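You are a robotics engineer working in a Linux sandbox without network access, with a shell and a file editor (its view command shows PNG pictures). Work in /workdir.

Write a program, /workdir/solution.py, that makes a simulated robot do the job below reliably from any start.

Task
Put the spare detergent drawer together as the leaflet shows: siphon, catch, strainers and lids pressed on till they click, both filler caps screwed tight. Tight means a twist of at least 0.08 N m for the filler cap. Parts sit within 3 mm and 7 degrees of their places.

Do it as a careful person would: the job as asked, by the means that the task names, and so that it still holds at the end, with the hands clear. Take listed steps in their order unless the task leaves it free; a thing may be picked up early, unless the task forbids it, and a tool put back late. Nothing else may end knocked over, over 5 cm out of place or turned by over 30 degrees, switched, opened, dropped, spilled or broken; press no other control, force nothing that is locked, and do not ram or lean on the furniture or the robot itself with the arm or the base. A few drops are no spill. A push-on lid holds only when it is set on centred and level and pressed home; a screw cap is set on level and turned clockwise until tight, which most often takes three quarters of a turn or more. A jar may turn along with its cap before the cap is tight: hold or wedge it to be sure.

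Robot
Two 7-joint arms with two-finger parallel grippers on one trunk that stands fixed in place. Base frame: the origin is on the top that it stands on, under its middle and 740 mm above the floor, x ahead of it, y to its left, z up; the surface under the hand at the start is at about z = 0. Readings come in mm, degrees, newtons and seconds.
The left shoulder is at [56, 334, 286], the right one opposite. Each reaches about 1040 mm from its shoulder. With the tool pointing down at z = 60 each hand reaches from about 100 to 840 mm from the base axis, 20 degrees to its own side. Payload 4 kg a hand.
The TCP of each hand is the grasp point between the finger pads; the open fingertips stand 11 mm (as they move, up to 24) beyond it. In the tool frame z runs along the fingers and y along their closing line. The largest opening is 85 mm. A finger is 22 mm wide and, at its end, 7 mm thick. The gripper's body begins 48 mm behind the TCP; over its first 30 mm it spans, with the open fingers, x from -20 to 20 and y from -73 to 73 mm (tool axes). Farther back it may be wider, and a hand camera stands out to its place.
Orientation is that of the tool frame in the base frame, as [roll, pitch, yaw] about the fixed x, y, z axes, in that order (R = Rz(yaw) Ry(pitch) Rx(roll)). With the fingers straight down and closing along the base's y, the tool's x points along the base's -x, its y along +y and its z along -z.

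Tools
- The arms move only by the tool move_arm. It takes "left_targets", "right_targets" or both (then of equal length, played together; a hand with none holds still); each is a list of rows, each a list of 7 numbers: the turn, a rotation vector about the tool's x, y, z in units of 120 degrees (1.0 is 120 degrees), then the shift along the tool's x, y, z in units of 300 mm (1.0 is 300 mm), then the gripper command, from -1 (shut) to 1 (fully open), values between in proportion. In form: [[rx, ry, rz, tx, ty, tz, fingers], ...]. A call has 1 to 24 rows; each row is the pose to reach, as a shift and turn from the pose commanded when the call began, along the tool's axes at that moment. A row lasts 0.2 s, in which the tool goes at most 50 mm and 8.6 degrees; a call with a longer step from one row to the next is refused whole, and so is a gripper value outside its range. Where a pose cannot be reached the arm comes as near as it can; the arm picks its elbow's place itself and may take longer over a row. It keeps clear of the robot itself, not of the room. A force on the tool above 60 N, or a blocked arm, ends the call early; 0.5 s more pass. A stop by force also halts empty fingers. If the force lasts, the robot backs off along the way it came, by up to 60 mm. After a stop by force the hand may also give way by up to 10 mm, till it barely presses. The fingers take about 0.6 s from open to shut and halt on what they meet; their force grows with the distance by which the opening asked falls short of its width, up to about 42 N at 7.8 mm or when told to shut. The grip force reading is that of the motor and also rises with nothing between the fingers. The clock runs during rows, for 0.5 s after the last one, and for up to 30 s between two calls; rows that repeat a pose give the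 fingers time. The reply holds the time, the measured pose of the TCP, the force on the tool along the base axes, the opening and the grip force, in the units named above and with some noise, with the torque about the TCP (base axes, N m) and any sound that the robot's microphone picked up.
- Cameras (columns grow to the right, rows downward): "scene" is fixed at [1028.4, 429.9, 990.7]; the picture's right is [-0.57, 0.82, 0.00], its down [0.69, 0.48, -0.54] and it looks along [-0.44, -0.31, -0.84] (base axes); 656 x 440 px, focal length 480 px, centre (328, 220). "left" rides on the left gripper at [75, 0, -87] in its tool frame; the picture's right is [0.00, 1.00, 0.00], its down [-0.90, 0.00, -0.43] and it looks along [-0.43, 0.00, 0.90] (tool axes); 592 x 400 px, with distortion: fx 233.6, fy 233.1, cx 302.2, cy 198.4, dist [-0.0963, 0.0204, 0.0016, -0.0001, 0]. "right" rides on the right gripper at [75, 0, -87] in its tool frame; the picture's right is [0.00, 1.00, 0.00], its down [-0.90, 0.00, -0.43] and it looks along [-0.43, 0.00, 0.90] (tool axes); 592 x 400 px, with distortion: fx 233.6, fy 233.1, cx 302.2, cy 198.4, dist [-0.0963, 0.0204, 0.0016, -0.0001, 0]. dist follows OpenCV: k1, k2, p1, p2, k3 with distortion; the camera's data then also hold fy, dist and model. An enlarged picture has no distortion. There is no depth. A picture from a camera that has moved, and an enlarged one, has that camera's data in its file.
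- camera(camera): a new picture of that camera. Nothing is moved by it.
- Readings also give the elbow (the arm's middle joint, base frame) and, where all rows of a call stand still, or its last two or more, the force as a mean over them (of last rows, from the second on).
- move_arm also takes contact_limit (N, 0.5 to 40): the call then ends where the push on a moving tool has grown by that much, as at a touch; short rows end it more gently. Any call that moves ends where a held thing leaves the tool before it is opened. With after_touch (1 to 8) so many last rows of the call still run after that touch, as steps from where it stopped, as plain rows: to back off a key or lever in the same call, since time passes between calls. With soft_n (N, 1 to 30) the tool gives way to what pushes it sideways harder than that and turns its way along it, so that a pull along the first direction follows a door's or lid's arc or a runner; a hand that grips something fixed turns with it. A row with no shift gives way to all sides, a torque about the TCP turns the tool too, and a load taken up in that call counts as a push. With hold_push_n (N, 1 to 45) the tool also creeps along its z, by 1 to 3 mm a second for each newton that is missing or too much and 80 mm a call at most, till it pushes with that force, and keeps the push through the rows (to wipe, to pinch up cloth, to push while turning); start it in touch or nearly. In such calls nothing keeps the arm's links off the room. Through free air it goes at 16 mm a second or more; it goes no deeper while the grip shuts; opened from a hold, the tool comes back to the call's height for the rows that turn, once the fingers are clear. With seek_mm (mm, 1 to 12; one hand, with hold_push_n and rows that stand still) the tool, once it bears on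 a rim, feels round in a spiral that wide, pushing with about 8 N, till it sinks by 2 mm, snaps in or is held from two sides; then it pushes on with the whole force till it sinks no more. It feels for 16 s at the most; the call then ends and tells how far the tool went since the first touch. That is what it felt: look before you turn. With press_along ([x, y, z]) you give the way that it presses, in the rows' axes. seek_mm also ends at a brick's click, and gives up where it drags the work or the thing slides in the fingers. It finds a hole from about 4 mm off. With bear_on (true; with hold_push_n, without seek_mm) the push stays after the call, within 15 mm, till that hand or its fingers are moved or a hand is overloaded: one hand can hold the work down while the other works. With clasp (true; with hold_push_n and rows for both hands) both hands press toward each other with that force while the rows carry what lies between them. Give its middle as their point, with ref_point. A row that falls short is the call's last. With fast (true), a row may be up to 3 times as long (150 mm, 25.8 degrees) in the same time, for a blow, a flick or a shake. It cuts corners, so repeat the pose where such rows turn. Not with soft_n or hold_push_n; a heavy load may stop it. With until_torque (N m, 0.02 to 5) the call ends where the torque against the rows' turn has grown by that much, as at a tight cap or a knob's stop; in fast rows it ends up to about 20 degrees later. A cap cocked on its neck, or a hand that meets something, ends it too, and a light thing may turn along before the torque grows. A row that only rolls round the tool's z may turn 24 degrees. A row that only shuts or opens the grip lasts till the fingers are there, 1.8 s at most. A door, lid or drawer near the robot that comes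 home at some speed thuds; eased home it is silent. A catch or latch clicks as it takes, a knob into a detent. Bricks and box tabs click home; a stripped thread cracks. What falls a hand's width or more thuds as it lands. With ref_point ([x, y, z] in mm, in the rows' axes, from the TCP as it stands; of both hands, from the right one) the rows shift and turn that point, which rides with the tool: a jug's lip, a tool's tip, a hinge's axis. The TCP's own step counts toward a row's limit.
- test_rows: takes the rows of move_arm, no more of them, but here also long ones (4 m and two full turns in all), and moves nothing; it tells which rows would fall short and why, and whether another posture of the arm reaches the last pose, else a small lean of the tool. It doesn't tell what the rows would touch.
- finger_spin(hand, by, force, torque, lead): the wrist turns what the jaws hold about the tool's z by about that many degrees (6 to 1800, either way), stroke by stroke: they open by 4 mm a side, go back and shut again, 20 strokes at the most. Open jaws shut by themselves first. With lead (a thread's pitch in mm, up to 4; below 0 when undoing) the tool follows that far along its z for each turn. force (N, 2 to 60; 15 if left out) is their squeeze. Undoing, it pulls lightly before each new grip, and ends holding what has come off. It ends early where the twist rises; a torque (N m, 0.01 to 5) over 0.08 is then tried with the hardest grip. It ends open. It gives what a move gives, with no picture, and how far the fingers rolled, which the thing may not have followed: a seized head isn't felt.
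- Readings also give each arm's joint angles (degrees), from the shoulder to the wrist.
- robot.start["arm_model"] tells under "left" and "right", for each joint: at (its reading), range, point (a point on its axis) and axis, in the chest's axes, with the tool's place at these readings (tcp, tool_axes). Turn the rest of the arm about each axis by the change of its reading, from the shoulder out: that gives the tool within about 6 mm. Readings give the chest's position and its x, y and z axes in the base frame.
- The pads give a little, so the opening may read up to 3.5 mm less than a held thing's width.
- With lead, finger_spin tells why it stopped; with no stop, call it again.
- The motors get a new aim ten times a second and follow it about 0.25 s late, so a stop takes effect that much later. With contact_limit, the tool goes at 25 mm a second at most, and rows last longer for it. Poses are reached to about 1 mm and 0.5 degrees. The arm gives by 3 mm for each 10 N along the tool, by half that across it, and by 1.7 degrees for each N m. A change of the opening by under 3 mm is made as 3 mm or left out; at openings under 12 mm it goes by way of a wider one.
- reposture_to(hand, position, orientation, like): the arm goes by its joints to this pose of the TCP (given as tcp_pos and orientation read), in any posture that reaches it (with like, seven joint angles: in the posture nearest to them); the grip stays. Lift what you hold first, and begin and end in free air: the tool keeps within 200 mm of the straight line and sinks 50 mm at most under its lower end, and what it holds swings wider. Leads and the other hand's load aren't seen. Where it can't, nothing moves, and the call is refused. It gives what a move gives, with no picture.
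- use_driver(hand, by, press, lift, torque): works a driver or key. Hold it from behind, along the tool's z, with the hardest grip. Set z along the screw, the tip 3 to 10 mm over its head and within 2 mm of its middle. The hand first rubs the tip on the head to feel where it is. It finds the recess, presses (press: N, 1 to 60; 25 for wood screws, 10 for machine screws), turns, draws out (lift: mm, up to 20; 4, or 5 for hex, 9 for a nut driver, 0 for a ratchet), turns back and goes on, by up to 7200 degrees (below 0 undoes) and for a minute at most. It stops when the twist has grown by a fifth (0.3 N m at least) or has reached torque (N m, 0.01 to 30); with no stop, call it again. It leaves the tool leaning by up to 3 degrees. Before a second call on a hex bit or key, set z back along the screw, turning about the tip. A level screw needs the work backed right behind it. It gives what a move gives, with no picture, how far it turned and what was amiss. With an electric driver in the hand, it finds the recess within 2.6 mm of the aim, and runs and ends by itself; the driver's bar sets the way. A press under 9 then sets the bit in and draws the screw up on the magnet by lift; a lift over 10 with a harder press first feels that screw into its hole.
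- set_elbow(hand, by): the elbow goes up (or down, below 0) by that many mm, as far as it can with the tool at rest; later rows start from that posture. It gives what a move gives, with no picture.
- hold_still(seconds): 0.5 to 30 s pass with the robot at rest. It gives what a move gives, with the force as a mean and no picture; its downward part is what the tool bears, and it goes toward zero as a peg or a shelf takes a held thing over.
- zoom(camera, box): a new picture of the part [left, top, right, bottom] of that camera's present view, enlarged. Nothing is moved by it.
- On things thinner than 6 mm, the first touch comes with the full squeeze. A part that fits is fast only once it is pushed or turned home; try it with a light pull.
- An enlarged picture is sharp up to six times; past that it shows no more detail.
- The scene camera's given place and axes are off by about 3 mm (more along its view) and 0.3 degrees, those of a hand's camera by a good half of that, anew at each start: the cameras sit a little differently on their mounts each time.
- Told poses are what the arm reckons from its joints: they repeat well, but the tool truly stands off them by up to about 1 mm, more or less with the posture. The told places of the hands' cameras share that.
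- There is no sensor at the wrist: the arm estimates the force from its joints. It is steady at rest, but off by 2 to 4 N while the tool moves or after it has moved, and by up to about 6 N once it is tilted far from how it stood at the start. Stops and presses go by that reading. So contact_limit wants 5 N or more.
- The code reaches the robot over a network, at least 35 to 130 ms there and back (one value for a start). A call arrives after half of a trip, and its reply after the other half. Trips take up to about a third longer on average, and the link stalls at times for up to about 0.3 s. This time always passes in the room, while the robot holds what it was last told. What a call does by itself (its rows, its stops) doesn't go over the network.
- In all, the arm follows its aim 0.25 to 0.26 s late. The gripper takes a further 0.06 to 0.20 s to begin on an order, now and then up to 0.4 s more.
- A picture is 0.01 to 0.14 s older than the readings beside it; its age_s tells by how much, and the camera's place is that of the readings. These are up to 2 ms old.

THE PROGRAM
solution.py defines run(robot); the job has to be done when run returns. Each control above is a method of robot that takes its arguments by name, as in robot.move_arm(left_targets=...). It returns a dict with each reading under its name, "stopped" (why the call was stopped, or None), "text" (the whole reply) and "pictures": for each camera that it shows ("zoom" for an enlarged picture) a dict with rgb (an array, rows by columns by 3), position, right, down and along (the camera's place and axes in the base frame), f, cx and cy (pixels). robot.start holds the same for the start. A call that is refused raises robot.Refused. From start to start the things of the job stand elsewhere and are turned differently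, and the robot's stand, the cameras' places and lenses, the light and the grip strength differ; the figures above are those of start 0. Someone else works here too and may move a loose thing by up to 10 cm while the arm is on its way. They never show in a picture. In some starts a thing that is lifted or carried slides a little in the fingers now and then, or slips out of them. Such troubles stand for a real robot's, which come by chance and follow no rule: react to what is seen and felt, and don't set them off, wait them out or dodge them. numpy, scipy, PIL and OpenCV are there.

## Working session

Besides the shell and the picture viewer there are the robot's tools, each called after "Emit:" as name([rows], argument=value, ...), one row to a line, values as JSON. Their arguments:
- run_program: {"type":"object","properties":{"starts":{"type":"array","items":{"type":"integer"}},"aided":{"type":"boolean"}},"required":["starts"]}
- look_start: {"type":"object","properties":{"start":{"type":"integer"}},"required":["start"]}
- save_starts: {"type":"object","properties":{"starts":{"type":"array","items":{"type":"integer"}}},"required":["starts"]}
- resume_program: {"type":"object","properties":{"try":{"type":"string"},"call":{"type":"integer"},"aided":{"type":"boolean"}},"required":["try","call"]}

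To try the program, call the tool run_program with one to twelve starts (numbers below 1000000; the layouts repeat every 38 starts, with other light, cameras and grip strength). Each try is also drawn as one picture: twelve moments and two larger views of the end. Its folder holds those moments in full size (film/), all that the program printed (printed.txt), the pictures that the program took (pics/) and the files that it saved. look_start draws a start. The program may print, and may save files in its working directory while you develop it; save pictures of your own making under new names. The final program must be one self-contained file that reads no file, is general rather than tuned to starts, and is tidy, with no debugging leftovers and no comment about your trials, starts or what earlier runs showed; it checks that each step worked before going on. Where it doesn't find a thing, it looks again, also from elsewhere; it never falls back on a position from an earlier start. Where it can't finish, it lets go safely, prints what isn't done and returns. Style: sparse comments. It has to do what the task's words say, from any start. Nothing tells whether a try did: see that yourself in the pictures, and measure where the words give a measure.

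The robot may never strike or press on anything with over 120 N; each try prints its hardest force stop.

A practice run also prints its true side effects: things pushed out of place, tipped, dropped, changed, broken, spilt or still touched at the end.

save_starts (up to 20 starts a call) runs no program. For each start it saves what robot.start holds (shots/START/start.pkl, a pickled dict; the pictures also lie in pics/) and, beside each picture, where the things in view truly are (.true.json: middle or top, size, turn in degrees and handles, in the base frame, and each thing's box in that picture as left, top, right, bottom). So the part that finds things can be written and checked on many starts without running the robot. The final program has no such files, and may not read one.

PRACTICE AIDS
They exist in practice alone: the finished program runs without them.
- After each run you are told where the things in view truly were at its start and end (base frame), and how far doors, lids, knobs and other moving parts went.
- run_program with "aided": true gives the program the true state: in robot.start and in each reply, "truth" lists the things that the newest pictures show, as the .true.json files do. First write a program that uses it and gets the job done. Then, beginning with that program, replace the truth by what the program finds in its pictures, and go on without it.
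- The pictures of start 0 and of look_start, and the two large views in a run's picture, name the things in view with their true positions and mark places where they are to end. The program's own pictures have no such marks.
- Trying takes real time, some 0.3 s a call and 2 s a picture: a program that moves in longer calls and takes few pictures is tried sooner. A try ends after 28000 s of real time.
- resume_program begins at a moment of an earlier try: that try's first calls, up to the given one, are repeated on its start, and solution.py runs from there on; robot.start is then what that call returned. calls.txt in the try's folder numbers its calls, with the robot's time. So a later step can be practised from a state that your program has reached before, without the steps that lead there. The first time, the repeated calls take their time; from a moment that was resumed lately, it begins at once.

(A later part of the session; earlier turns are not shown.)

```bash
cd /workdir; wc -l src/*.py; cat /tmp/fuzz1.txt | wc -l; grep -c FAIL /tmp/fuzz1.txt; grep FAIL /tmp/fuzz1.txt | cut -c1-250 | head -30; pgrep -af fuzz
```

```text
   241 src/a_geometry.py
   329 src/b_parts.py
   188 src/c_vision.py
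    87 src/d_arm.py
   156 src/e_hand.py
   377 src/f_plan.py
   135 src/g_search.py
   395 src/h_sight.py
   461 src/i_job.py
  2369 total
93
12
7 FAIL 181 ['Stopped: the right hand did not arrive: out of reach.'] {'powder flap: the right hand did not arrive: out of reach': 8, 'powder flap: the left hand did not arrive: out of reach': 4} []
25 FAIL 87 ['Stopped: neither hand can get at the powder flap.'] {'powder flap: the powder flap is no longer where it was': 1, 'powder flap: neither hand can get at the powder flap': 11} []
24 FAIL 369 ['Stopped: the left hand has no free way.'] {'softener tank: the softener tank is no longer where it was': 1, 'strainer: the right hand did not arrive: out of reach': 11, 'strainer: the left hand has no free way': 1} []
29 FAIL 185 ['Stopped: the right hand did not arrive: out of reach.'] {'powder flap: the right hand did not arrive: out of reach': 8, 'powder flap: the left hand did not arrive: out of reach': 4} []
40 FAIL 323 ['Stopped: neither hand can get at the strainer of the softener tank.'] {'strainer: neither hand can get at the strainer of the soft': 12} []
43 FAIL 76 ['Stopped: neither hand can get at the powder flap.'] {'powder flap: the powder flap is no longer where it was': 1, 'powder flap: neither hand can get at the powder flap': 11} []
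53 FAIL 720 ['Stopped: the right hand did not arrive: out of reach.'] {'softener lid: the softener lid is no longer where it was': 1, 'drawer front: the right hand did not arrive: out of reach': 11} []
57 FAIL 248 ['Stopped: the left hand has no free way.'] {'detergent tank: the detergent tank is no longer where it was': 1, 'strainer: the left hand did not arrive: out of reach': 4, 'strainer: the left hand has no free way': 8} []
74 FAIL 755 ['Stopped: the right hand did not arrive: out of reach.'] {'drawer front: the right hand has no free way': 6, 'drawer front: the right hand did not arrive: out of reach': 5} []
76 FAIL 766 ['Stopped: the filler cap of the detergent lid does not get to its place.'] {} []
80 FAIL 238 ['Stopped: the fingers closed to 26 mm on the release catch.'] {'powder flap: the powder flap is no longer where it was': 1, 'release catch: the fingers closed to 26 mm on the release catch': 12} []
91 FAIL 615 ['Stopped: the strainer of the detergent tank does not get to its place.'] {} []
19031 sh -c seq 2 241 | xargs -P2 -n1 timeout 400 python3 dev/fuzz.py
19036 xargs -P2 -n1 timeout 400 python3 dev/fuzz.py
19612 timeout 400 python3 dev/fuzz.py 95
19614 timeout 400 python3 dev/fuzz.py 96
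```

```bash
cd /workdir; ./trb 055 | cut -c1-220 | tail -60; cat ex; cat trb
```

```text
== 055_start505  867.6 cpu 102.646
== 055_start506  761.8 cpu 85.8119
== 055_start507 1039.0 cpu 179.408
 57.4 powder flap has slipped from the left hand
 95.2 right hand did not arrive: stopped in row 1 (right hand): the force on the tool changed by as much as wa
 123.5 right hand did not arrive: stopped in row 1 (right hand): the force on the tool changed by as much as w
 338.4 siphon cap has slipped from the right hand
1021.2 drawer front sticks on its way in
== 055_start508  815.2 cpu 80.9528
== 055_start509 1163.1 cpu 195.270
 807.4 right hand has no free way
 814.5 right hand has no free way
 861.5 right hand has no free way
 870.0 right hand has no free way
 875.8 drawer front has slipped from the right hand
 962.2 right hand has no free way
 972.5 right hand has no free way
1028.5 right hand has no free way
1035.0 right hand has no free way
1077.5 right hand has no free way
1084.2 right hand has no free way
1140.4 right hand has no free way
1147.1 right hand has no free way
== 055_start510  904.4 cpu 92.2033
== 055_start511  877.3 cpu 111.884
 242.0 right hand has no free way
 297.2 right hand has no free way
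 306.7 right hand has no free way
 337.3 right hand has no free way
== 055_start512  893.4 cpu 97.4621
 534.2 filler cap detergent lid has slipped from the right hand
== 055_start513  912.9 cpu 111.837
 308.5 right hand has no free way
== 055_start514  819.3 cpu 87.4255
== 055_start515  945.8 cpu 109.340
 309.3 softener tank has slipped from the left hand
 310.6 left hand did not arrive: stopped (left hand): the held thing left the tool; the commanded pose is now 
== 055_start516  841.7 cpu 86.0914
#!/bin/bash
./ep $1 $2 $3 ${5:-140} | sed 's/  */ /g; s/ of the [a-z]* [a-z]*//g' | grep -v "recover\| search$" | awk '/scan (left|right)$/{n++; next} {if(n) print "   (" n " empty scans)"; n=0; print}' | head -${4:-40}; echo
#!/bin/bash
for r in runs/$1_*; do echo "== ${r#runs/} $(tail -1 $r/log.txt | cut -c1-18)"; grep "TROUBLE\|Error" $r/log.txt | grep -v "no longer where\|was refused" | sed 's/  */ /g; s/TROUBLE the //; s/ of the / /' | cut -c1-110; done
```

```bash
cd /workdir; ./ex 055_start509 760 1000 70 170
```

```text
 769.4 #552 finger_spin the twist at the wrist rose to the torque asked for {'fingers rolled': 1.0, 'strokes': 2}
 769.4 #554 is_tight right
 780.8 #564 take drawer front cost 38 right
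 787.9 scan right drawer fron:+0.66 d=[-1.5 2.8 0. ] a=0
 793.4 fit183 low s=0.68 w=0.60 d=[0.1 0.5 0. ]
 798.8 #579 insert drawer front
 807.4 TROUBLE the right hand has no free way
 808.8 #583 insert drawer front
 814.5 TROUBLE the right hand has no free way
 815.8 #587 set_down drawer front cost 55 right
 829.5 #592 take drawer front cost 43 right
 842.5 scan right drawer fron:+0.71 d=[ 0.2 0.8 -0. ] a=0
 847.8 fit186 low s=0.76 w=0.73 d=[ 0. -0.5 0. ]
 853.0 #607 insert drawer front
 861.5 TROUBLE the right hand has no free way
 862.9 #611 insert drawer front
 870.0 TROUBLE the right hand has no free way
 871.4 #615 set_down drawer front cost 72 right
 875.8 #616 reposture_to stopped (right hand): the held thing left the tool {'heard': 'thud'}
 875.8 TROUBLE the drawer front has slipped from the right hand
 878.6 scan right drawer fron:0.71
 878.6 #622 take drawer front cost 74 left
 906.0 scan left drawer fron:+0.78 d=[ 0.4 -1. 0. ] a=0
 922.4 fit189 low s=0.85 w=0.85 d=[ 0.2 -1.4 -0.1]
 928.5 #643 hand_over drawer front
 949.6 #656 insert drawer front
 962.2 TROUBLE the right hand has no free way
 963.6 #661 insert drawer front
 972.5 TROUBLE the right hand has no free way
 973.9 #666 set_down drawer front cost 69 right
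 990.5 #671 take drawer front cost 57 right
```

```bash
cd /workdir; cat src/f_plan.py
```

```text
# ---------------------------------------------------------------- free space and routes

TRAVEL = 98.0  # height that clears every part
OVERHEAD = Boxes(*zip(block(3000, (-150, 2000), (810, 1500)).box))
SWIVELS = np.array([-50.0, -30, -15, 0, 15, 30, 50])


def lowest(boxes):
    return -boxes.beyond(-Z[None])[:, 0]


def raised(tools, height):
    """Tool poses lifted by a height, on a way that is square to the fingers' closing line."""
    up = Z - tools[..., :3, 1] * tools[..., 2:3, 1]
    return shifted(tools, np.asarray(height)[..., None] * up / up[..., 2:])


class Room:
    """What is known to stand in the way."""

    def __init__(self, hands, leaflet, things):
        self.hands, self.leaflet, self.things = hands, leaflet, things
        self.clutter, self.table = [], [hand.arm.shoulder[:2] for hand in hands]
        lean = turn(Y, -13.8)
        mast = [block((-118, 68), 58, (78, 102)), block((-230, -50), 160, (720, 920)),
                Solid(block(38, 38, (0, 680)).points @ lean.T + (-12, 0, 95), axes=lean)]
        self.mast = Shape(mast + [lathe([(110, 0), (110, 80)])], step=200)
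        self.fixtures = Boxes(*zip(*(solid.box for solid in mast))) + balls([(0, 0, z) for z in (10, 35, 60)], 53)
        for hand in hands:
            column = [np.r_[hand.arm.shoulder[:2], z] for z in range(10, 240, 30)]
            self.fixtures += balls(column + [hand.arm.shoulder], [50] * len(column) + [70])
        self.floor_plan = np.empty((0, 2))
        for hand in hands:
            self.widen(hand.arm.shoulder[None], 110)
            self.widen(hand.body(hand.q).poses[0, :, :3, 3], 75)

    def widen(self, points, radius):
        """Walls lie outside the convex outline of all that stands in the room."""
        discs = (points[:, None, :2] + circle(2 * radius, 0, sides=12)[:, :2]).reshape(-1, 2)
        hull = ConvexHull(np.r_[self.floor_plan, discs])
        self.floor_plan = hull.points[hull.vertices]
        self.outward, self.extent = np.c_[hull.equations[:, :2], np.zeros(len(hull.equations))], -hull.equations[:, 2]

    def take_in(self, thing):
        """A thing that lies on the table shows that there is table, and room round it."""
        if thing is self.leaflet:
            self.widen(apply(thing.T, thing.shape.corners), 1)
        elif thing.tumbled:
            back = self.leaflet.T[:3, 1]  # it may have rolled right up to the wall there
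            excess = max(thing.middle @ back + 90 - (self.floor_plan @ back[:2]).max(), 0)
            if thing.trust > SURE:
                self.widen(thing.middle[None] - excess * back, 90)
        else:
            self.widen(thing.middle[None], 90 if thing.last_seen is not None else 130)
            self.table.append(thing.middle[:2])

    def wall_gap(self, boxes, bold=True):
        """The gap to that outline; if bold, it lies farther out on the side from which the leaflet is read."""
        leeway = 130 * (1 - self.outward @ self.leaflet.T[:3, 1]) if bold and self.leaflet.known else 0
        return (self.extent + leeway - boxes.beyond(self.outward)).min(1)

    def tall(self):
        """The robot's own trunk, the leaflet, and the room above it, where a shelf may hang on the wall."""
        if not self.leaflet.known:
            return self.fixtures + OVERHEAD.at(pose(p=-1000 * Y))
        return self.fixtures + (self.leaflet.shape.boxes.at(np.eye(4), 6) + OVERHEAD).at(self.leaflet.T)

    def obstacles(self, *without, clutter=True):
        standing = [t for t in self.things if t.known and t not in without and not t.carried]
        return sum([t.shape.boxes.at(t.T) for t in standing] + self.clutter * clutter, self.tall())

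    def screens(self, without=()):
        """The shapes and poses of what may hide a thing from a camera."""
        known = [t for t in self.things + [self.leaflet] if t.known and t not in without]
        return [(t.shape, t.T) for t in known] + [(self.mast, np.eye(4))]

    def gap(self, hand, q, fixed):
        body = hand.body(q)
        return np.minimum.reduce([body.gap(fixed), self.wall_gap(body) + 15, lowest(body) - 70])

    def other_arm(self, hand, margin):
        body = hand.other.body(hand.other.q)
        return Boxes(body.poses[0], body.half, body.margin + margin)

    def postures(self, hand, tools, ends=None):
        """Cost and joint angles of the best posture for each tool pose, from which its end can be reached."""
        arm, count = hand.arm, len(tools)
        swivel = np.tile(SWIVELS, count)
        cost, q = 0.012 * np.abs(swivel), None
        for T in (tools,) if ends is None else (ends, tools):
            last, q = q, arm.postures(np.repeat(T, len(SWIVELS), 0), swivel)
            room = np.minimum(arm.room(q), np.minimum(q[:, 3], np.abs(q[:, 5])) - 6)
            cost += np.where(room < 4, np.inf, 0.004 * np.maximum(22 - room, 0) ** 2)
            cost[np.abs(q - (q if last is None else last))[:, 3:].max(1) > 60] = np.inf
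            live = np.flatnonzero(np.isfinite(cost))
            if len(live):
                links = arm.links(q[live])[0]
                gap = np.minimum.reduce([links.gap(self.tall()), self.wall_gap(links), lowest(links) - 80])
                cost[live] += np.where(gap < 0, np.inf, 0.03 * np.maximum(15 - gap, 0) ** 2)
                cost[live] -= 0.03 * np.minimum(self.wall_gap(links, False), 0)
            risk = 0.012 * (30 - gripper_boxes(40).at(T).gap(self.fixtures, 30.0)) ** 2
            for missed in hand.missed:
                apart = np.linalg.norm(T[:, :3, 3] - missed[:3, 3], axis=1) / 70 + angle_between(T, missed) / 40
                risk += 8 * np.exp(-apart ** 2)
            cost += np.repeat(risk, len(SWIVELS))
        cost += 0.004 * np.abs(q - hand.q).max(1)
        best = cost.reshape(count, -1).argmin(1) + len(SWIVELS) * np.arange(count)
        return cost[best], q[best]

    def route(self, hand, goal):
        """Postures to pass through on the way to the goal, or None: a lazy search over via points."""
        arm, fixed = hand.arm, self.obstacles() + self.other_arm(hand, 15)
        ends = np.array([hand.q, goal])
        end_gaps, end_tools = self.gap(hand, ends, fixed), arm.forward(ends)[2]
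        if end_gaps[1] < -3:
            return None
        random = np.random.default_rng(0)
        raised = [arm.follow(ends, shifted(end_tools, height * Z), 6)[0] for height in (60, 150, 280)]
        between = ends[0] + random.uniform(size=(150, 1)) * (ends[1] - ends[0])
        between += random.normal(size=(150, 7)) * (20, 15, 15, 20, 20, 20, 15) - (0, 10, 0, 15, 0, 0, 0)
        vias = np.vstack(raised + [ends * (1, 0, 1, 0.8, 1, 1, 1), between])
        nodes = np.r_[ends, vias[(arm.room(vias) > 5) & (self.gap(hand, vias, fixed) > 14)][:45]]
        lengths = np.abs(nodes[:, None] - nodes).max(-1) + 20
        checked = set()

        def is_clear(a, b):
            path = nodes[a] + np.linspace(0, 1, int(lengths[a, b] / 1.5))[:, None] * (nodes[b] - nodes[a])
            away = np.linalg.norm(arm.forward(path)[2][:, None, :3, 3] - end_tools[:, :3, 3], axis=-1)
            return (self.gap(hand, path, fixed) > np.minimum(14, (end_gaps - 2 + 0.15 * away).min(1))).all()

        while len(checked) < 200:
            before, chain = dijkstra(lengths, indices=0, return_predecessors=True)[1], [1]
            if before[1] < 0:
                break
            while chain[0]:
                chain.insert(0, before[chain[0]])
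            for a, b in zip(chain, chain[1:]):
                if (a, b) not in checked:
                    checked.add((a, b))
                    if not is_clear(a, b):
                        lengths[a, b] = lengths[b, a] = 0
                        break
            else:
                return nodes[chain[1:]]
        return None

    def refuges(self, hand, avoid):
        """High postures of a hand, on its own side, that keep well away from some boxes; the nearest first."""
        random = np.random.default_rng(0)
        upright = random.uniform((-170, -20, 0, 20, 0, 50, 0), (170, 20, 0, 100, 0, 100, 0), (1500, 7))
        q = hand.q + random.uniform(size=upright.shape) ** 0.7 * (upright - hand.q) * (1, 1, 1, 1, 1, 1, 0)
        q = np.clip(q, hand.arm.limits[:, 0] + 12, hand.arm.limits[:, 1] - 12)
        q = q[(self.gap(hand, q, self.tall()) > 14) & (lowest(hand.body(q)) > 200)]
        gap = hand.body(q).gap(avoid, 120.0)
        side = hand.arm.forward(q)[2][:, 1, 3] * np.sign(hand.arm.shoulder[1])
        cost = np.abs(q - hand.q).max(1) - 1.2 * gap + 6 * np.maximum(25 - gap, 0) + 0.5 * np.maximum(120 - side, 0)
        return q[np.argsort(cost)]


# ---------------------------------------------------------------- choosing grasps

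def cheapest(costs, count):
    order = np.argsort(costs)[:count]
    return order[np.isfinite(costs[order])]


def feasible(offers):
    return any(np.isfinite(offer.cost).any() for offer in offers)


class Offers:
    """For each grasp of a thing at a pose: what it costs a hand, over all symmetric turns of the thing."""

    def __init__(self, room, hand, thing, T, grasps, tilt_cost=0.025, most_tilt=61, squeeze=0.0):
        turns = T @ thing.kind.symmetries
        tools = turns[:, None] @ grasps.poses
        tilt = np.degrees(np.arccos(np.clip(-tools[..., 2, 2], -1, 1)))
        cost, rise = np.where(tilt < most_tilt, tilt_cost * tilt, np.inf), np.zeros(tilt.shape)
        obstacles, slack = room.obstacles(thing), 0 if grasps is thing.kind.grasps else 2.5
        foot = lowest(thing.shape.boxes.at(turns)).max()
        for width in np.unique(grasps.widths):
            live = np.nonzero(np.isfinite(cost) & (grasps.widths == width))
            if len(live[0]):
                gripper = gripper_boxes(width).at(tools[live])
                low = lowest(gripper)
                gap = np.minimum(gripper.gap(obstacles), room.wall_gap(gripper) + 4 * slack)
                narrow = 1.5 * np.exp(-gap.clip(-3) / 2.5) + 8 * (gap < -slack)
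                cost[live] += np.where(np.minimum(gap + squeeze, low - 0.2) < -slack, np.inf, narrow)
                rise[live] = TRAVEL - np.minimum(low, foot)
        live, self.q = np.nonzero(np.isfinite(cost)), np.zeros(cost.shape + (7,))
        if len(live[0]):
            extra, self.q[live] = room.postures(hand, raised(tools[live], rise[live]), tools[live])
            cost[live] += extra
        best = cost.argmin(0), np.arange(len(grasps.poses))
        self.hand, self.grasps, self.cost = hand, grasps, cost[best]
        self.turn, self.rise, self.q = thing.kind.symmetries[best[0]], rise[best], self.q[best]


class Leg:
    """The next stretch of a part's way: which hand and grasp, and where it goes from there."""

    def __init__(self, cost, take, index, give=None, target=None, meeting=None):
        self.cost, self.take, self.index, self.give = cost, take, index, give
        self.target, self.meeting = target, meeting


def best_leg(legs):
    return min((leg for leg in legs if leg and np.isfinite(leg.cost)), key=lambda leg: leg.cost, default=None)


class Planner:
    """Finds a way to a part's seat: straight, by way of the other hand, or by way of the table."""

    HANDOVER, RELAY, DEAD_END = 7.0, 12.0, 100.0

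    def __init__(self, room, part, failures=0):
        self.room, self.part, self.failures = room, part, failures
        # random extra costs, so that other grasps are tried after a failure
        self.whims = np.random.default_rng(failures).uniform(0, min(failures, 4) * 1.5, len(part.kind.grasps.costs))
        self.seats = {hand: self.at_seat(hand, part.kind.grasps) for hand in room.hands}

    def takes(self):
        part = self.part
        return self.in_hand(part.base) if part.carried else self.at_rest(part.T, PLAY - LEAST_PLAY)

    def can_seat(self):
        return feasible(self.seats.values())

    def at_seat(self, hand, grasps):
        most_tilt = 10 if self.part.joint == 'screw' else 55
        return Offers(self.room, hand, self.part, self.part.home, grasps, 0.08, most_tilt)

    def at_rest(self, T, squeeze=0.0):
        room, part = self.room, self.part
        offers = [Offers(room, hand, part, T, part.kind.grasps, squeeze=squeeze) for hand in room.hands]
        for offer in offers:
            offer.cost = offer.cost + offer.grasps.costs + self.whims
        return offers

    def in_hand(self, hand):
        """The grasp that a hand truly has, as an offer."""
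        grasps = Grasps([(inverse(self.part.local), int(round(hand.opening)), 0.0)])
        return [types.SimpleNamespace(hand=hand, grasps=grasps, cost=np.zeros(1))]

    def next_leg(self, by_table=False):
        best = self.onward(self.takes, True)
        least = min(take.cost.min() for take in self.takes)
        if by_table:
            best = best_leg(self.relays(True)) or best
        elif best is None or best.cost > least + self.RELAY + 8:
            best = best_leg([best, *self.relays()])
        if best is None or best.cost > self.DEAD_END:
            best = best_leg([best, *self.relays(True)])
        if best is None:
            raise Trouble(f'there is no way to bring the {self.part.name} to its place')
        return best

    def onward(self, takes, with_meeting):
        """The best leg that goes straight to the seat or into the other hand."""
        legs = []
        for take in takes:
            own = take.grasps is not self.part.kind.grasps
            give = self.at_seat(take.hand, take.grasps) if own else self.seats[take.hand]
            cost = take.cost + give.cost + 0.5 * take.grasps.costs
            legs.append(Leg(cost.min(), take, cost.argmin(), give))
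        best = best_leg(legs)
        pairs = sorted((pair for take in takes for pair in self.pairs(take)), key=lambda pair: pair[0])
        for cost, take, index, grasp, width in pairs[:10]:
            if best and cost >= best.cost:
                break
            meeting = self.meeting(take, index, grasp, width) if with_meeting else True
            if meeting:
                return Leg(cost, take, index, meeting=meeting)
        return best

    def pairs(self, take):
        """Grasps for the two hands that leave each other room and do not quite face each other."""
        seat, turns = self.seats[take.hand.other], self.part.kind.symmetries
        turns = turns[::max(1, len(turns) // 4)] if len(take.cost) > 1 else turns
        second = seat.cost + 1.5 * seat.grasps.costs + self.whims
        best = cheapest(second, 24)
        for width in np.unique(seat.grasps.widths[best]):
            rows = best[seat.grasps.widths[best] == width]
            grasps = (turns @ seat.grasps.poses[rows, None]).reshape(-1, 4, 4)
            for i in cheapest(take.cost, 24):
                own = take.grasps.poses[i]
                gap = gripper_boxes(width).at(grasps).gap(gripper_boxes(take.grasps.widths[i]).at(own))
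                facing = np.degrees(np.arccos(np.clip(grasps[:, :3, 2] @ own[:3, 2], -1, 1)))
                cost = np.repeat(second[rows], len(turns)) + 3 * np.exp(-gap / 4) + 0.1 * np.maximum(facing - 125, 0)
                for k in np.flatnonzero((gap > 1.5) & (facing < 153)):
                    yield self.HANDOVER + take.cost[i] + cost[k], take, i, grasps[k], width

    def meeting(self, take, index, grasp, width):
        """Postures in which the second hand can come to its grasp on the part that the first one holds."""
        room, first, second = self.room, take.hand, take.hand.other
        own = take.grasps.poses[index]
        turns = Rotation.random(2500, random_state=0).as_matrix()
        turns = turns[((turns @ own[:3, 2])[:, 2] < -0.1) & ((turns @ grasp[:3, 2])[:, 2] < -0.1)]
        if not len(turns):
            return None
        held = np.tile(np.eye(4), (len(turns), 1, 1))
        held[:, :3, :3] = turns
        held[:, :3, 3] = np.random.default_rng(0).uniform((170, -180, 150), (460, 180, 300), (len(turns), 3))
        giving, taking = held @ own, held @ grasp
        cost_a, qa = room.postures(first, giving, giving @ pose(p=-70 * Z))
        cost_b, qb = room.postures(second, taking @ pose(p=-70 * Z), taking)
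        cost, obstacles = cost_a + cost_b + 0.01 * held[:, 2, 3], room.obstacles(self.part)
        for k in cheapest(cost, 60):
            a = gripper_boxes(take.grasps.widths[index]).at(giving[k]) + self.part.shape.boxes.at(held[k])
            b = gripper_boxes(width).at(taking[k])
            links_a, links_b = first.arm.links(qa[k])[0], second.arm.links(qb[k])[0]
            apart = min(links_b.gap(Boxes(links_a.poses[0], links_a.half, links_a.margin) + a), links_a.gap(b))
            if min(apart, (a + b).gap(obstacles), lowest(a + b) - 85, room.wall_gap(a + b)) > 15:
                return types.SimpleNamespace(giving=giving[k], first=qa[k], second=qb[k], grasp=grasp, width=width)
        return None

    def free_spots(self, obstacles, radius, count):
        """Roomy spots on the table that both hands reach."""
        room = self.room
        footprint = Delaunay(np.array(room.table))
        spots = np.array(list(itertools.product(range(120, 640, 20), range(-440, 441, 20), [0])), float)
        spots = spots[footprint.find_simplex(spots[:, :2]) >= 0]
        space = balls(spots[:, None] + 20 * Z, 0).gap(obstacles, 150.0) - radius
        far = np.max([np.linalg.norm(spots - hand.arm.shoulder * (1, 1, 0), axis=1) for hand in room.hands], 0)
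        worth = np.minimum(space, 70) - 0.4 * np.maximum(far - 480, 0)
        worth[space <= -0.5 * radius] = -np.inf
        for _ in range(count):
            spot = spots[worth.argmax()]
            worth[np.linalg.norm(spots - spot, axis=1) < 110] = -np.inf
            yield spot

    def has_room(self, T, gap=12):
        return self.part.shape.boxes.at(T).gap(self.room.obstacles(self.part)).min() > gap

    def carry(self, T, most_tilt=61):
        """The best leg that takes the part to a pose."""
        legs = []
        for take in self.takes:
            give = Offers(self.room, take.hand, self.part, T, take.grasps, most_tilt=most_tilt)
            cost = take.cost + give.cost + self.RELAY
            legs.append(Leg(cost.min(), take, cost.argmin(), give, T))
        return best_leg(legs)

    def relays(self, any_way=False):
        """Legs that set the part down on a free spot from which it is easier to go on."""
        part, kind = self.part, self.part.kind
        lying = min(kind.rests, key=lambda rest: np.abs(rest[2, :3] @ kind.symmetries[:, :3, :3]
                                                        - part.T[2, :3]).sum(1).min())
        rests = [lying] + [rest for rest in kind.rests if rest is not lying and (rest[2, 2] > 0.99 or any_way)]
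        for spot, rest in itertools.product(self.free_spots(self.room.obstacles(part), part.shape.reach, 3), rests):
            for yaw in range(0, 360 // kind.turns if rest[2, 2] > 0.99 else 360, 60):
                T = pose(turn(Z, yaw), spot) @ rest
                if self.has_room(T) and (leg := self.carry(T)):
                    onward = self.onward(self.at_rest(T), False)
                    leg.cost += onward.cost if onward else self.DEAD_END
                    yield leg

    def pouring(self, stood):
        """A leg to a free spot, the tool poses that tip a vessel over one end there, and the spot."""
        room, shape = self.room, self.part.shape
        spots = np.roll(list(self.free_spots(room.obstacles() + shape.boxes.at(stood), 60, 8)), -self.failures, 0)
        for low, spot, pitch, end in itertools.product((30, 75), spots, (140, 125), (shape.low[1], shape.high[1])):
            tipping = np.array([pose(turn(X, np.sign(end) * (less - pitch)), height * Z)
                                for less, height in ((60, TRAVEL + 60), (60, low + 20), (30, low + 10), (0, low))])
            ways = [pose(turn(Z, yaw), spot) @ tipping @ pose(p=(0, -end, -shape.high[2])) for yaw in range(0, 360, 20)]
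            legs = [(self.carry(way[-1], 86), way) for way in ways if self.has_room(way)]
            for leg, way in sorted((pair for pair in legs if pair[0]), key=lambda pair: pair[0].cost):
                give, i = leg.give, leg.index
                tools = way @ give.turn[i] @ give.grasps.poses[i]
                q, reached = give.hand.arm.follow(np.tile(give.q[i], (len(way), 1)), tools, 8)
                body = give.hand.arm.links(q)[0] + gripper_boxes(give.grasps.widths[i]).at(tools)
                if reached.all() and np.minimum(body.gap(room.obstacles(self.part)), room.wall_gap(body)).min() > 8:
                    return leg, tools, spot
        raise Trouble(f'the {self.part.name} cannot be emptied')
```

```bash
cd /workdir; python3 dev/build.py; diff -rq src /tmp/src_055; wc -l /tmp/fuzz1.txt; grep -c FAIL /tmp/fuzz1.txt; pgrep -af fuzz | head -3; cat src/h_sight.py | head -150
```

```text
240 /tmp/fuzz1.txt
31


# ---------------------------------------------------------------- getting about

class Motion:
    def __init__(self, robot):
        self.robot = robot
        self.hands = left, right = Hand(robot, 'left'), Hand(robot, 'right')
        left.other, right.other = right, left
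        self.leaflet, self.tray, self.block, self.parts = the_things()
        self.things = [self.tray, self.block] + self.parts
        self.room = Room(self.hands, self.leaflet, self.things)

    def rise(self, hand, height=TRAVEL):
        lift = height - lowest(hand.boxes().at(hand.T))[0]
        goal = shifted(hand.aim, lift * Z)
        if lift > 2 and (reply := hand.feel(goal))['stopped']:
            hand.expect(reply, goal)

    def travel(self, hand, T, q, then=None):
        """Go through free air to a tool pose; the other arm makes way for it and for the pose that follows."""
        room, q = self.room, hand.arm.follow(q, T, 6)[0]
        if np.abs(q - hand.q).max() < 6 and hand.is_at(T, 25):
            return hand.move(T)
        ends = q if then is None else np.r_[q, hand.arm.follow(q, then, 6)[0]]
        meeting = hand.other.load is not None
        free = meeting or hand.body(ends).gap(room.other_arm(hand, 25)).min() > 15
        way = room.route(hand, q[0]) if free else None
        for entangled in (False, True):
            if way is None and entangled:
                self.make_way(hand, room.other_arm(hand, 0))
            if way is None and not meeting:
                self.make_way(hand.other, hand.body(np.r_[np.linspace(hand.q, q[0], 4)[1:3], ends]).flat())
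            if way is None and (entangled or not meeting):
                way = room.route(hand, q[0])
        if way is None:
            hand.missed.append(T)
            raise Trouble(f'the {hand.name} hand has no free way')
        try:
            for posture in way:
                hand.swing(posture)
        except Trouble:
            hand.missed.append(T)
            raise

    def make_way(self, hand, avoid):
        for refuge in self.room.refuges(hand, avoid)[:5]:
            way = self.room.route(hand, refuge)
            if way is not None:
                for posture in way:
                    hand.swing(posture)
                return


# ---------------------------------------------------------------- finding and measuring

def levelled(T):
    return pose(turn(Z, np.degrees(np.arctan2(T[1, 0], T[0, 0]))), np.r_[T[:2, 3], 0])


def around(shape, T, margin):
    return apply(T, shape.middle + CORNERS * ((shape.high - shape.low) / 2 + margin))


class Sight(Motion):
    SHARP = 0.48  # the score of edges that show a known thing even in a shadow

    def measure(self, thing, views, prior, start=None, **options):
        """Fit a thing's shape to some views, the other known things being in the way."""
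        start = thing.T if start is None else start
        found = fit(thing.shape, start, views, prior, thing.kind.tint, self.room.screens([thing]), **options)
        if thing.kind.turns > 4:
            middle = apply(found.T, thing.shape.middle)
            R = aligned(start[:3, 2], found.T[:3, 2]) @ start[:3, :3]
            found.T = pose(R, middle - R @ thing.shape.middle)
        return found

    def is_reversed(self, thing, found, views):
        """Whether a thing's mouth is not at the end where a fit has it."""
        if thing.kind.mouth is None or found.score < 0.3:
            return False
        own, other = (hollowness(thing.kind, T, views[0], self.room.screens([thing]), facing)
                      for T, facing in ((found.T, 0.45), (found.T @ thing.kind.flip, 0.3)))
        return own < 0.1 or other > (0.25 if thing.tumbled else 0.35)

    def settled(self, thing, T, eye):
        """The nearest way to lie on the table, or on what is underneath, in the same line of sight."""
        middle, turns = apply(T, thing.shape.middle), (T @ thing.kind.symmetries)[:, :3, :3]
        rest, R = max(itertools.product(thing.kind.rests, turns), key=lambda pair: pair[0][2, :3] @ pair[1][2])
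        R = aligned(R @ rest[2, :3], Z) @ R
        levels = np.arange(0, max(lowest(thing.shape.boxes.at(T))[0], 0) + 6, 0.25)
        column = balls(middle * (1, 1, 0) + levels[:, None, None] * Z, 0)
        inside = column.gap(self.room.obstacles(thing, clutter=False)) < 0
        height = levels[inside].max(initial=0) + apply(rest, thing.shape.middle)[2]
        return pose(R, middle + (height - middle[2]) * (eye - middle) / (eye - middle)[2] - R @ thing.shape.middle)

    def locate(self, thing, views, start, doubt, **options):
        """Fit a thing that lies near a pose; one that has tumbled may also lean on other things."""
        shift, measure = doubt * probe_depth(thing.kind), functools.partial(self.measure, thing, views, **options)
        flat = spread((shift, shift, 0.2), (0.2, 0.2, 50 * shift / thing.shape.reach))
        fits = [measure(flat, start)]
        if not thing.tumbled:
            return fits[0]
        fits += [measure(spread((shift, shift, lean), 1.5 * lean), start) for lean in (2, 9)]
        fits.sort(key=lambda found: -found.score)
        lying = measure(flat, self.settled(thing, fits[0].T, views[0].eye))
        for found in fits:
            boxes = thing.shape.boxes.at(found.T)
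            leans = -8 < boxes.gap(self.room.obstacles(thing))[0] < 3
            alike = (np.abs(found.T - lying.T)[2] < (0.15, 0.15, 0.15, 5)).all()
            if lowest(boxes)[0] > -5 and found.score > lying.score + 0.08 + 0.1 * alike + 0.15 * (not leans):
                return found
        return lying

    def identify(self, thing, views, start, doubt=1.3, **options):
        """Measure a thing that lies near a pose, and rate the result by edges and colour."""
        found = self.locate(thing, views, start, doubt, **options)
        if self.is_reversed(thing, found, views):
            found = self.locate(thing, views, found.T @ thing.kind.flip, 0.6, **options)
            found.score *= 0.5 if self.is_reversed(thing, found, views) else 1
        return self.rated(thing, found, views)

    def vessel_round(self, thing, T):
        """The tank or the tray in which a small thing at a pose lies, if any."""
        vessels = (t for t in self.things[::-1] if t.kind.is_vessel and t.known and thing.kind.is_small)
        return next((t for t in vessels if t.encloses(apply(T, thing.shape.middle))), None)

    def rated(self, thing, found, views):
        vessel = self.vessel_round(thing, found.T) if thing.tumbled else None
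        found.worth = found.score * stands_out(thing.kind, found.T, views, self.room.screens([thing]), vessel)
        return found

    def reconsider(self, thing, found, view):
        """Try a tumbled thing rolled about its long axis, in all the views that have shown it there."""
        middle, axis = apply(found.T, thing.shape.middle), (thing.shape.high - thing.shape.low).argmax()
        earlier = [(seen, T) for seen, T in thing.glimpses
                   if np.linalg.norm(apply(T, thing.shape.middle) - middle) < thing.shape.reach][-2:]
        views, options = [view] + [seen for seen, _ in earlier], {'wobble': 0.7 * bool(earlier)}
        rolls = range(0, 360, 360 if axis == 2 and thing.kind.turns > 4 else 30)
        starts = [twisted(found.T, np.r_[0, 0, 0, np.radians(roll) * found.T[:3, axis]], middle) for roll in rolls]
        shift = probe_depth(thing.kind)
        fits = [self.rated(thing, self.measure(thing, views, spread((shift, shift, 9), 10), T, **options), views)
                for T in starts + [T for _, T in earlier]]
        fits.sort(key=lambda other: -other.worth)
        best = max((self.identify(thing, views, T, 0.6, **options) for T in (found.T, fits[0].T, fits[:2][-1].T)),
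                   key=lambda other: other.worth)
        return best if best.worth > 0.6 * found.worth else found

    def remeasure(self, thing, view):
        """Measure the things next to a tumbled one, which it may have knocked aside."""
```

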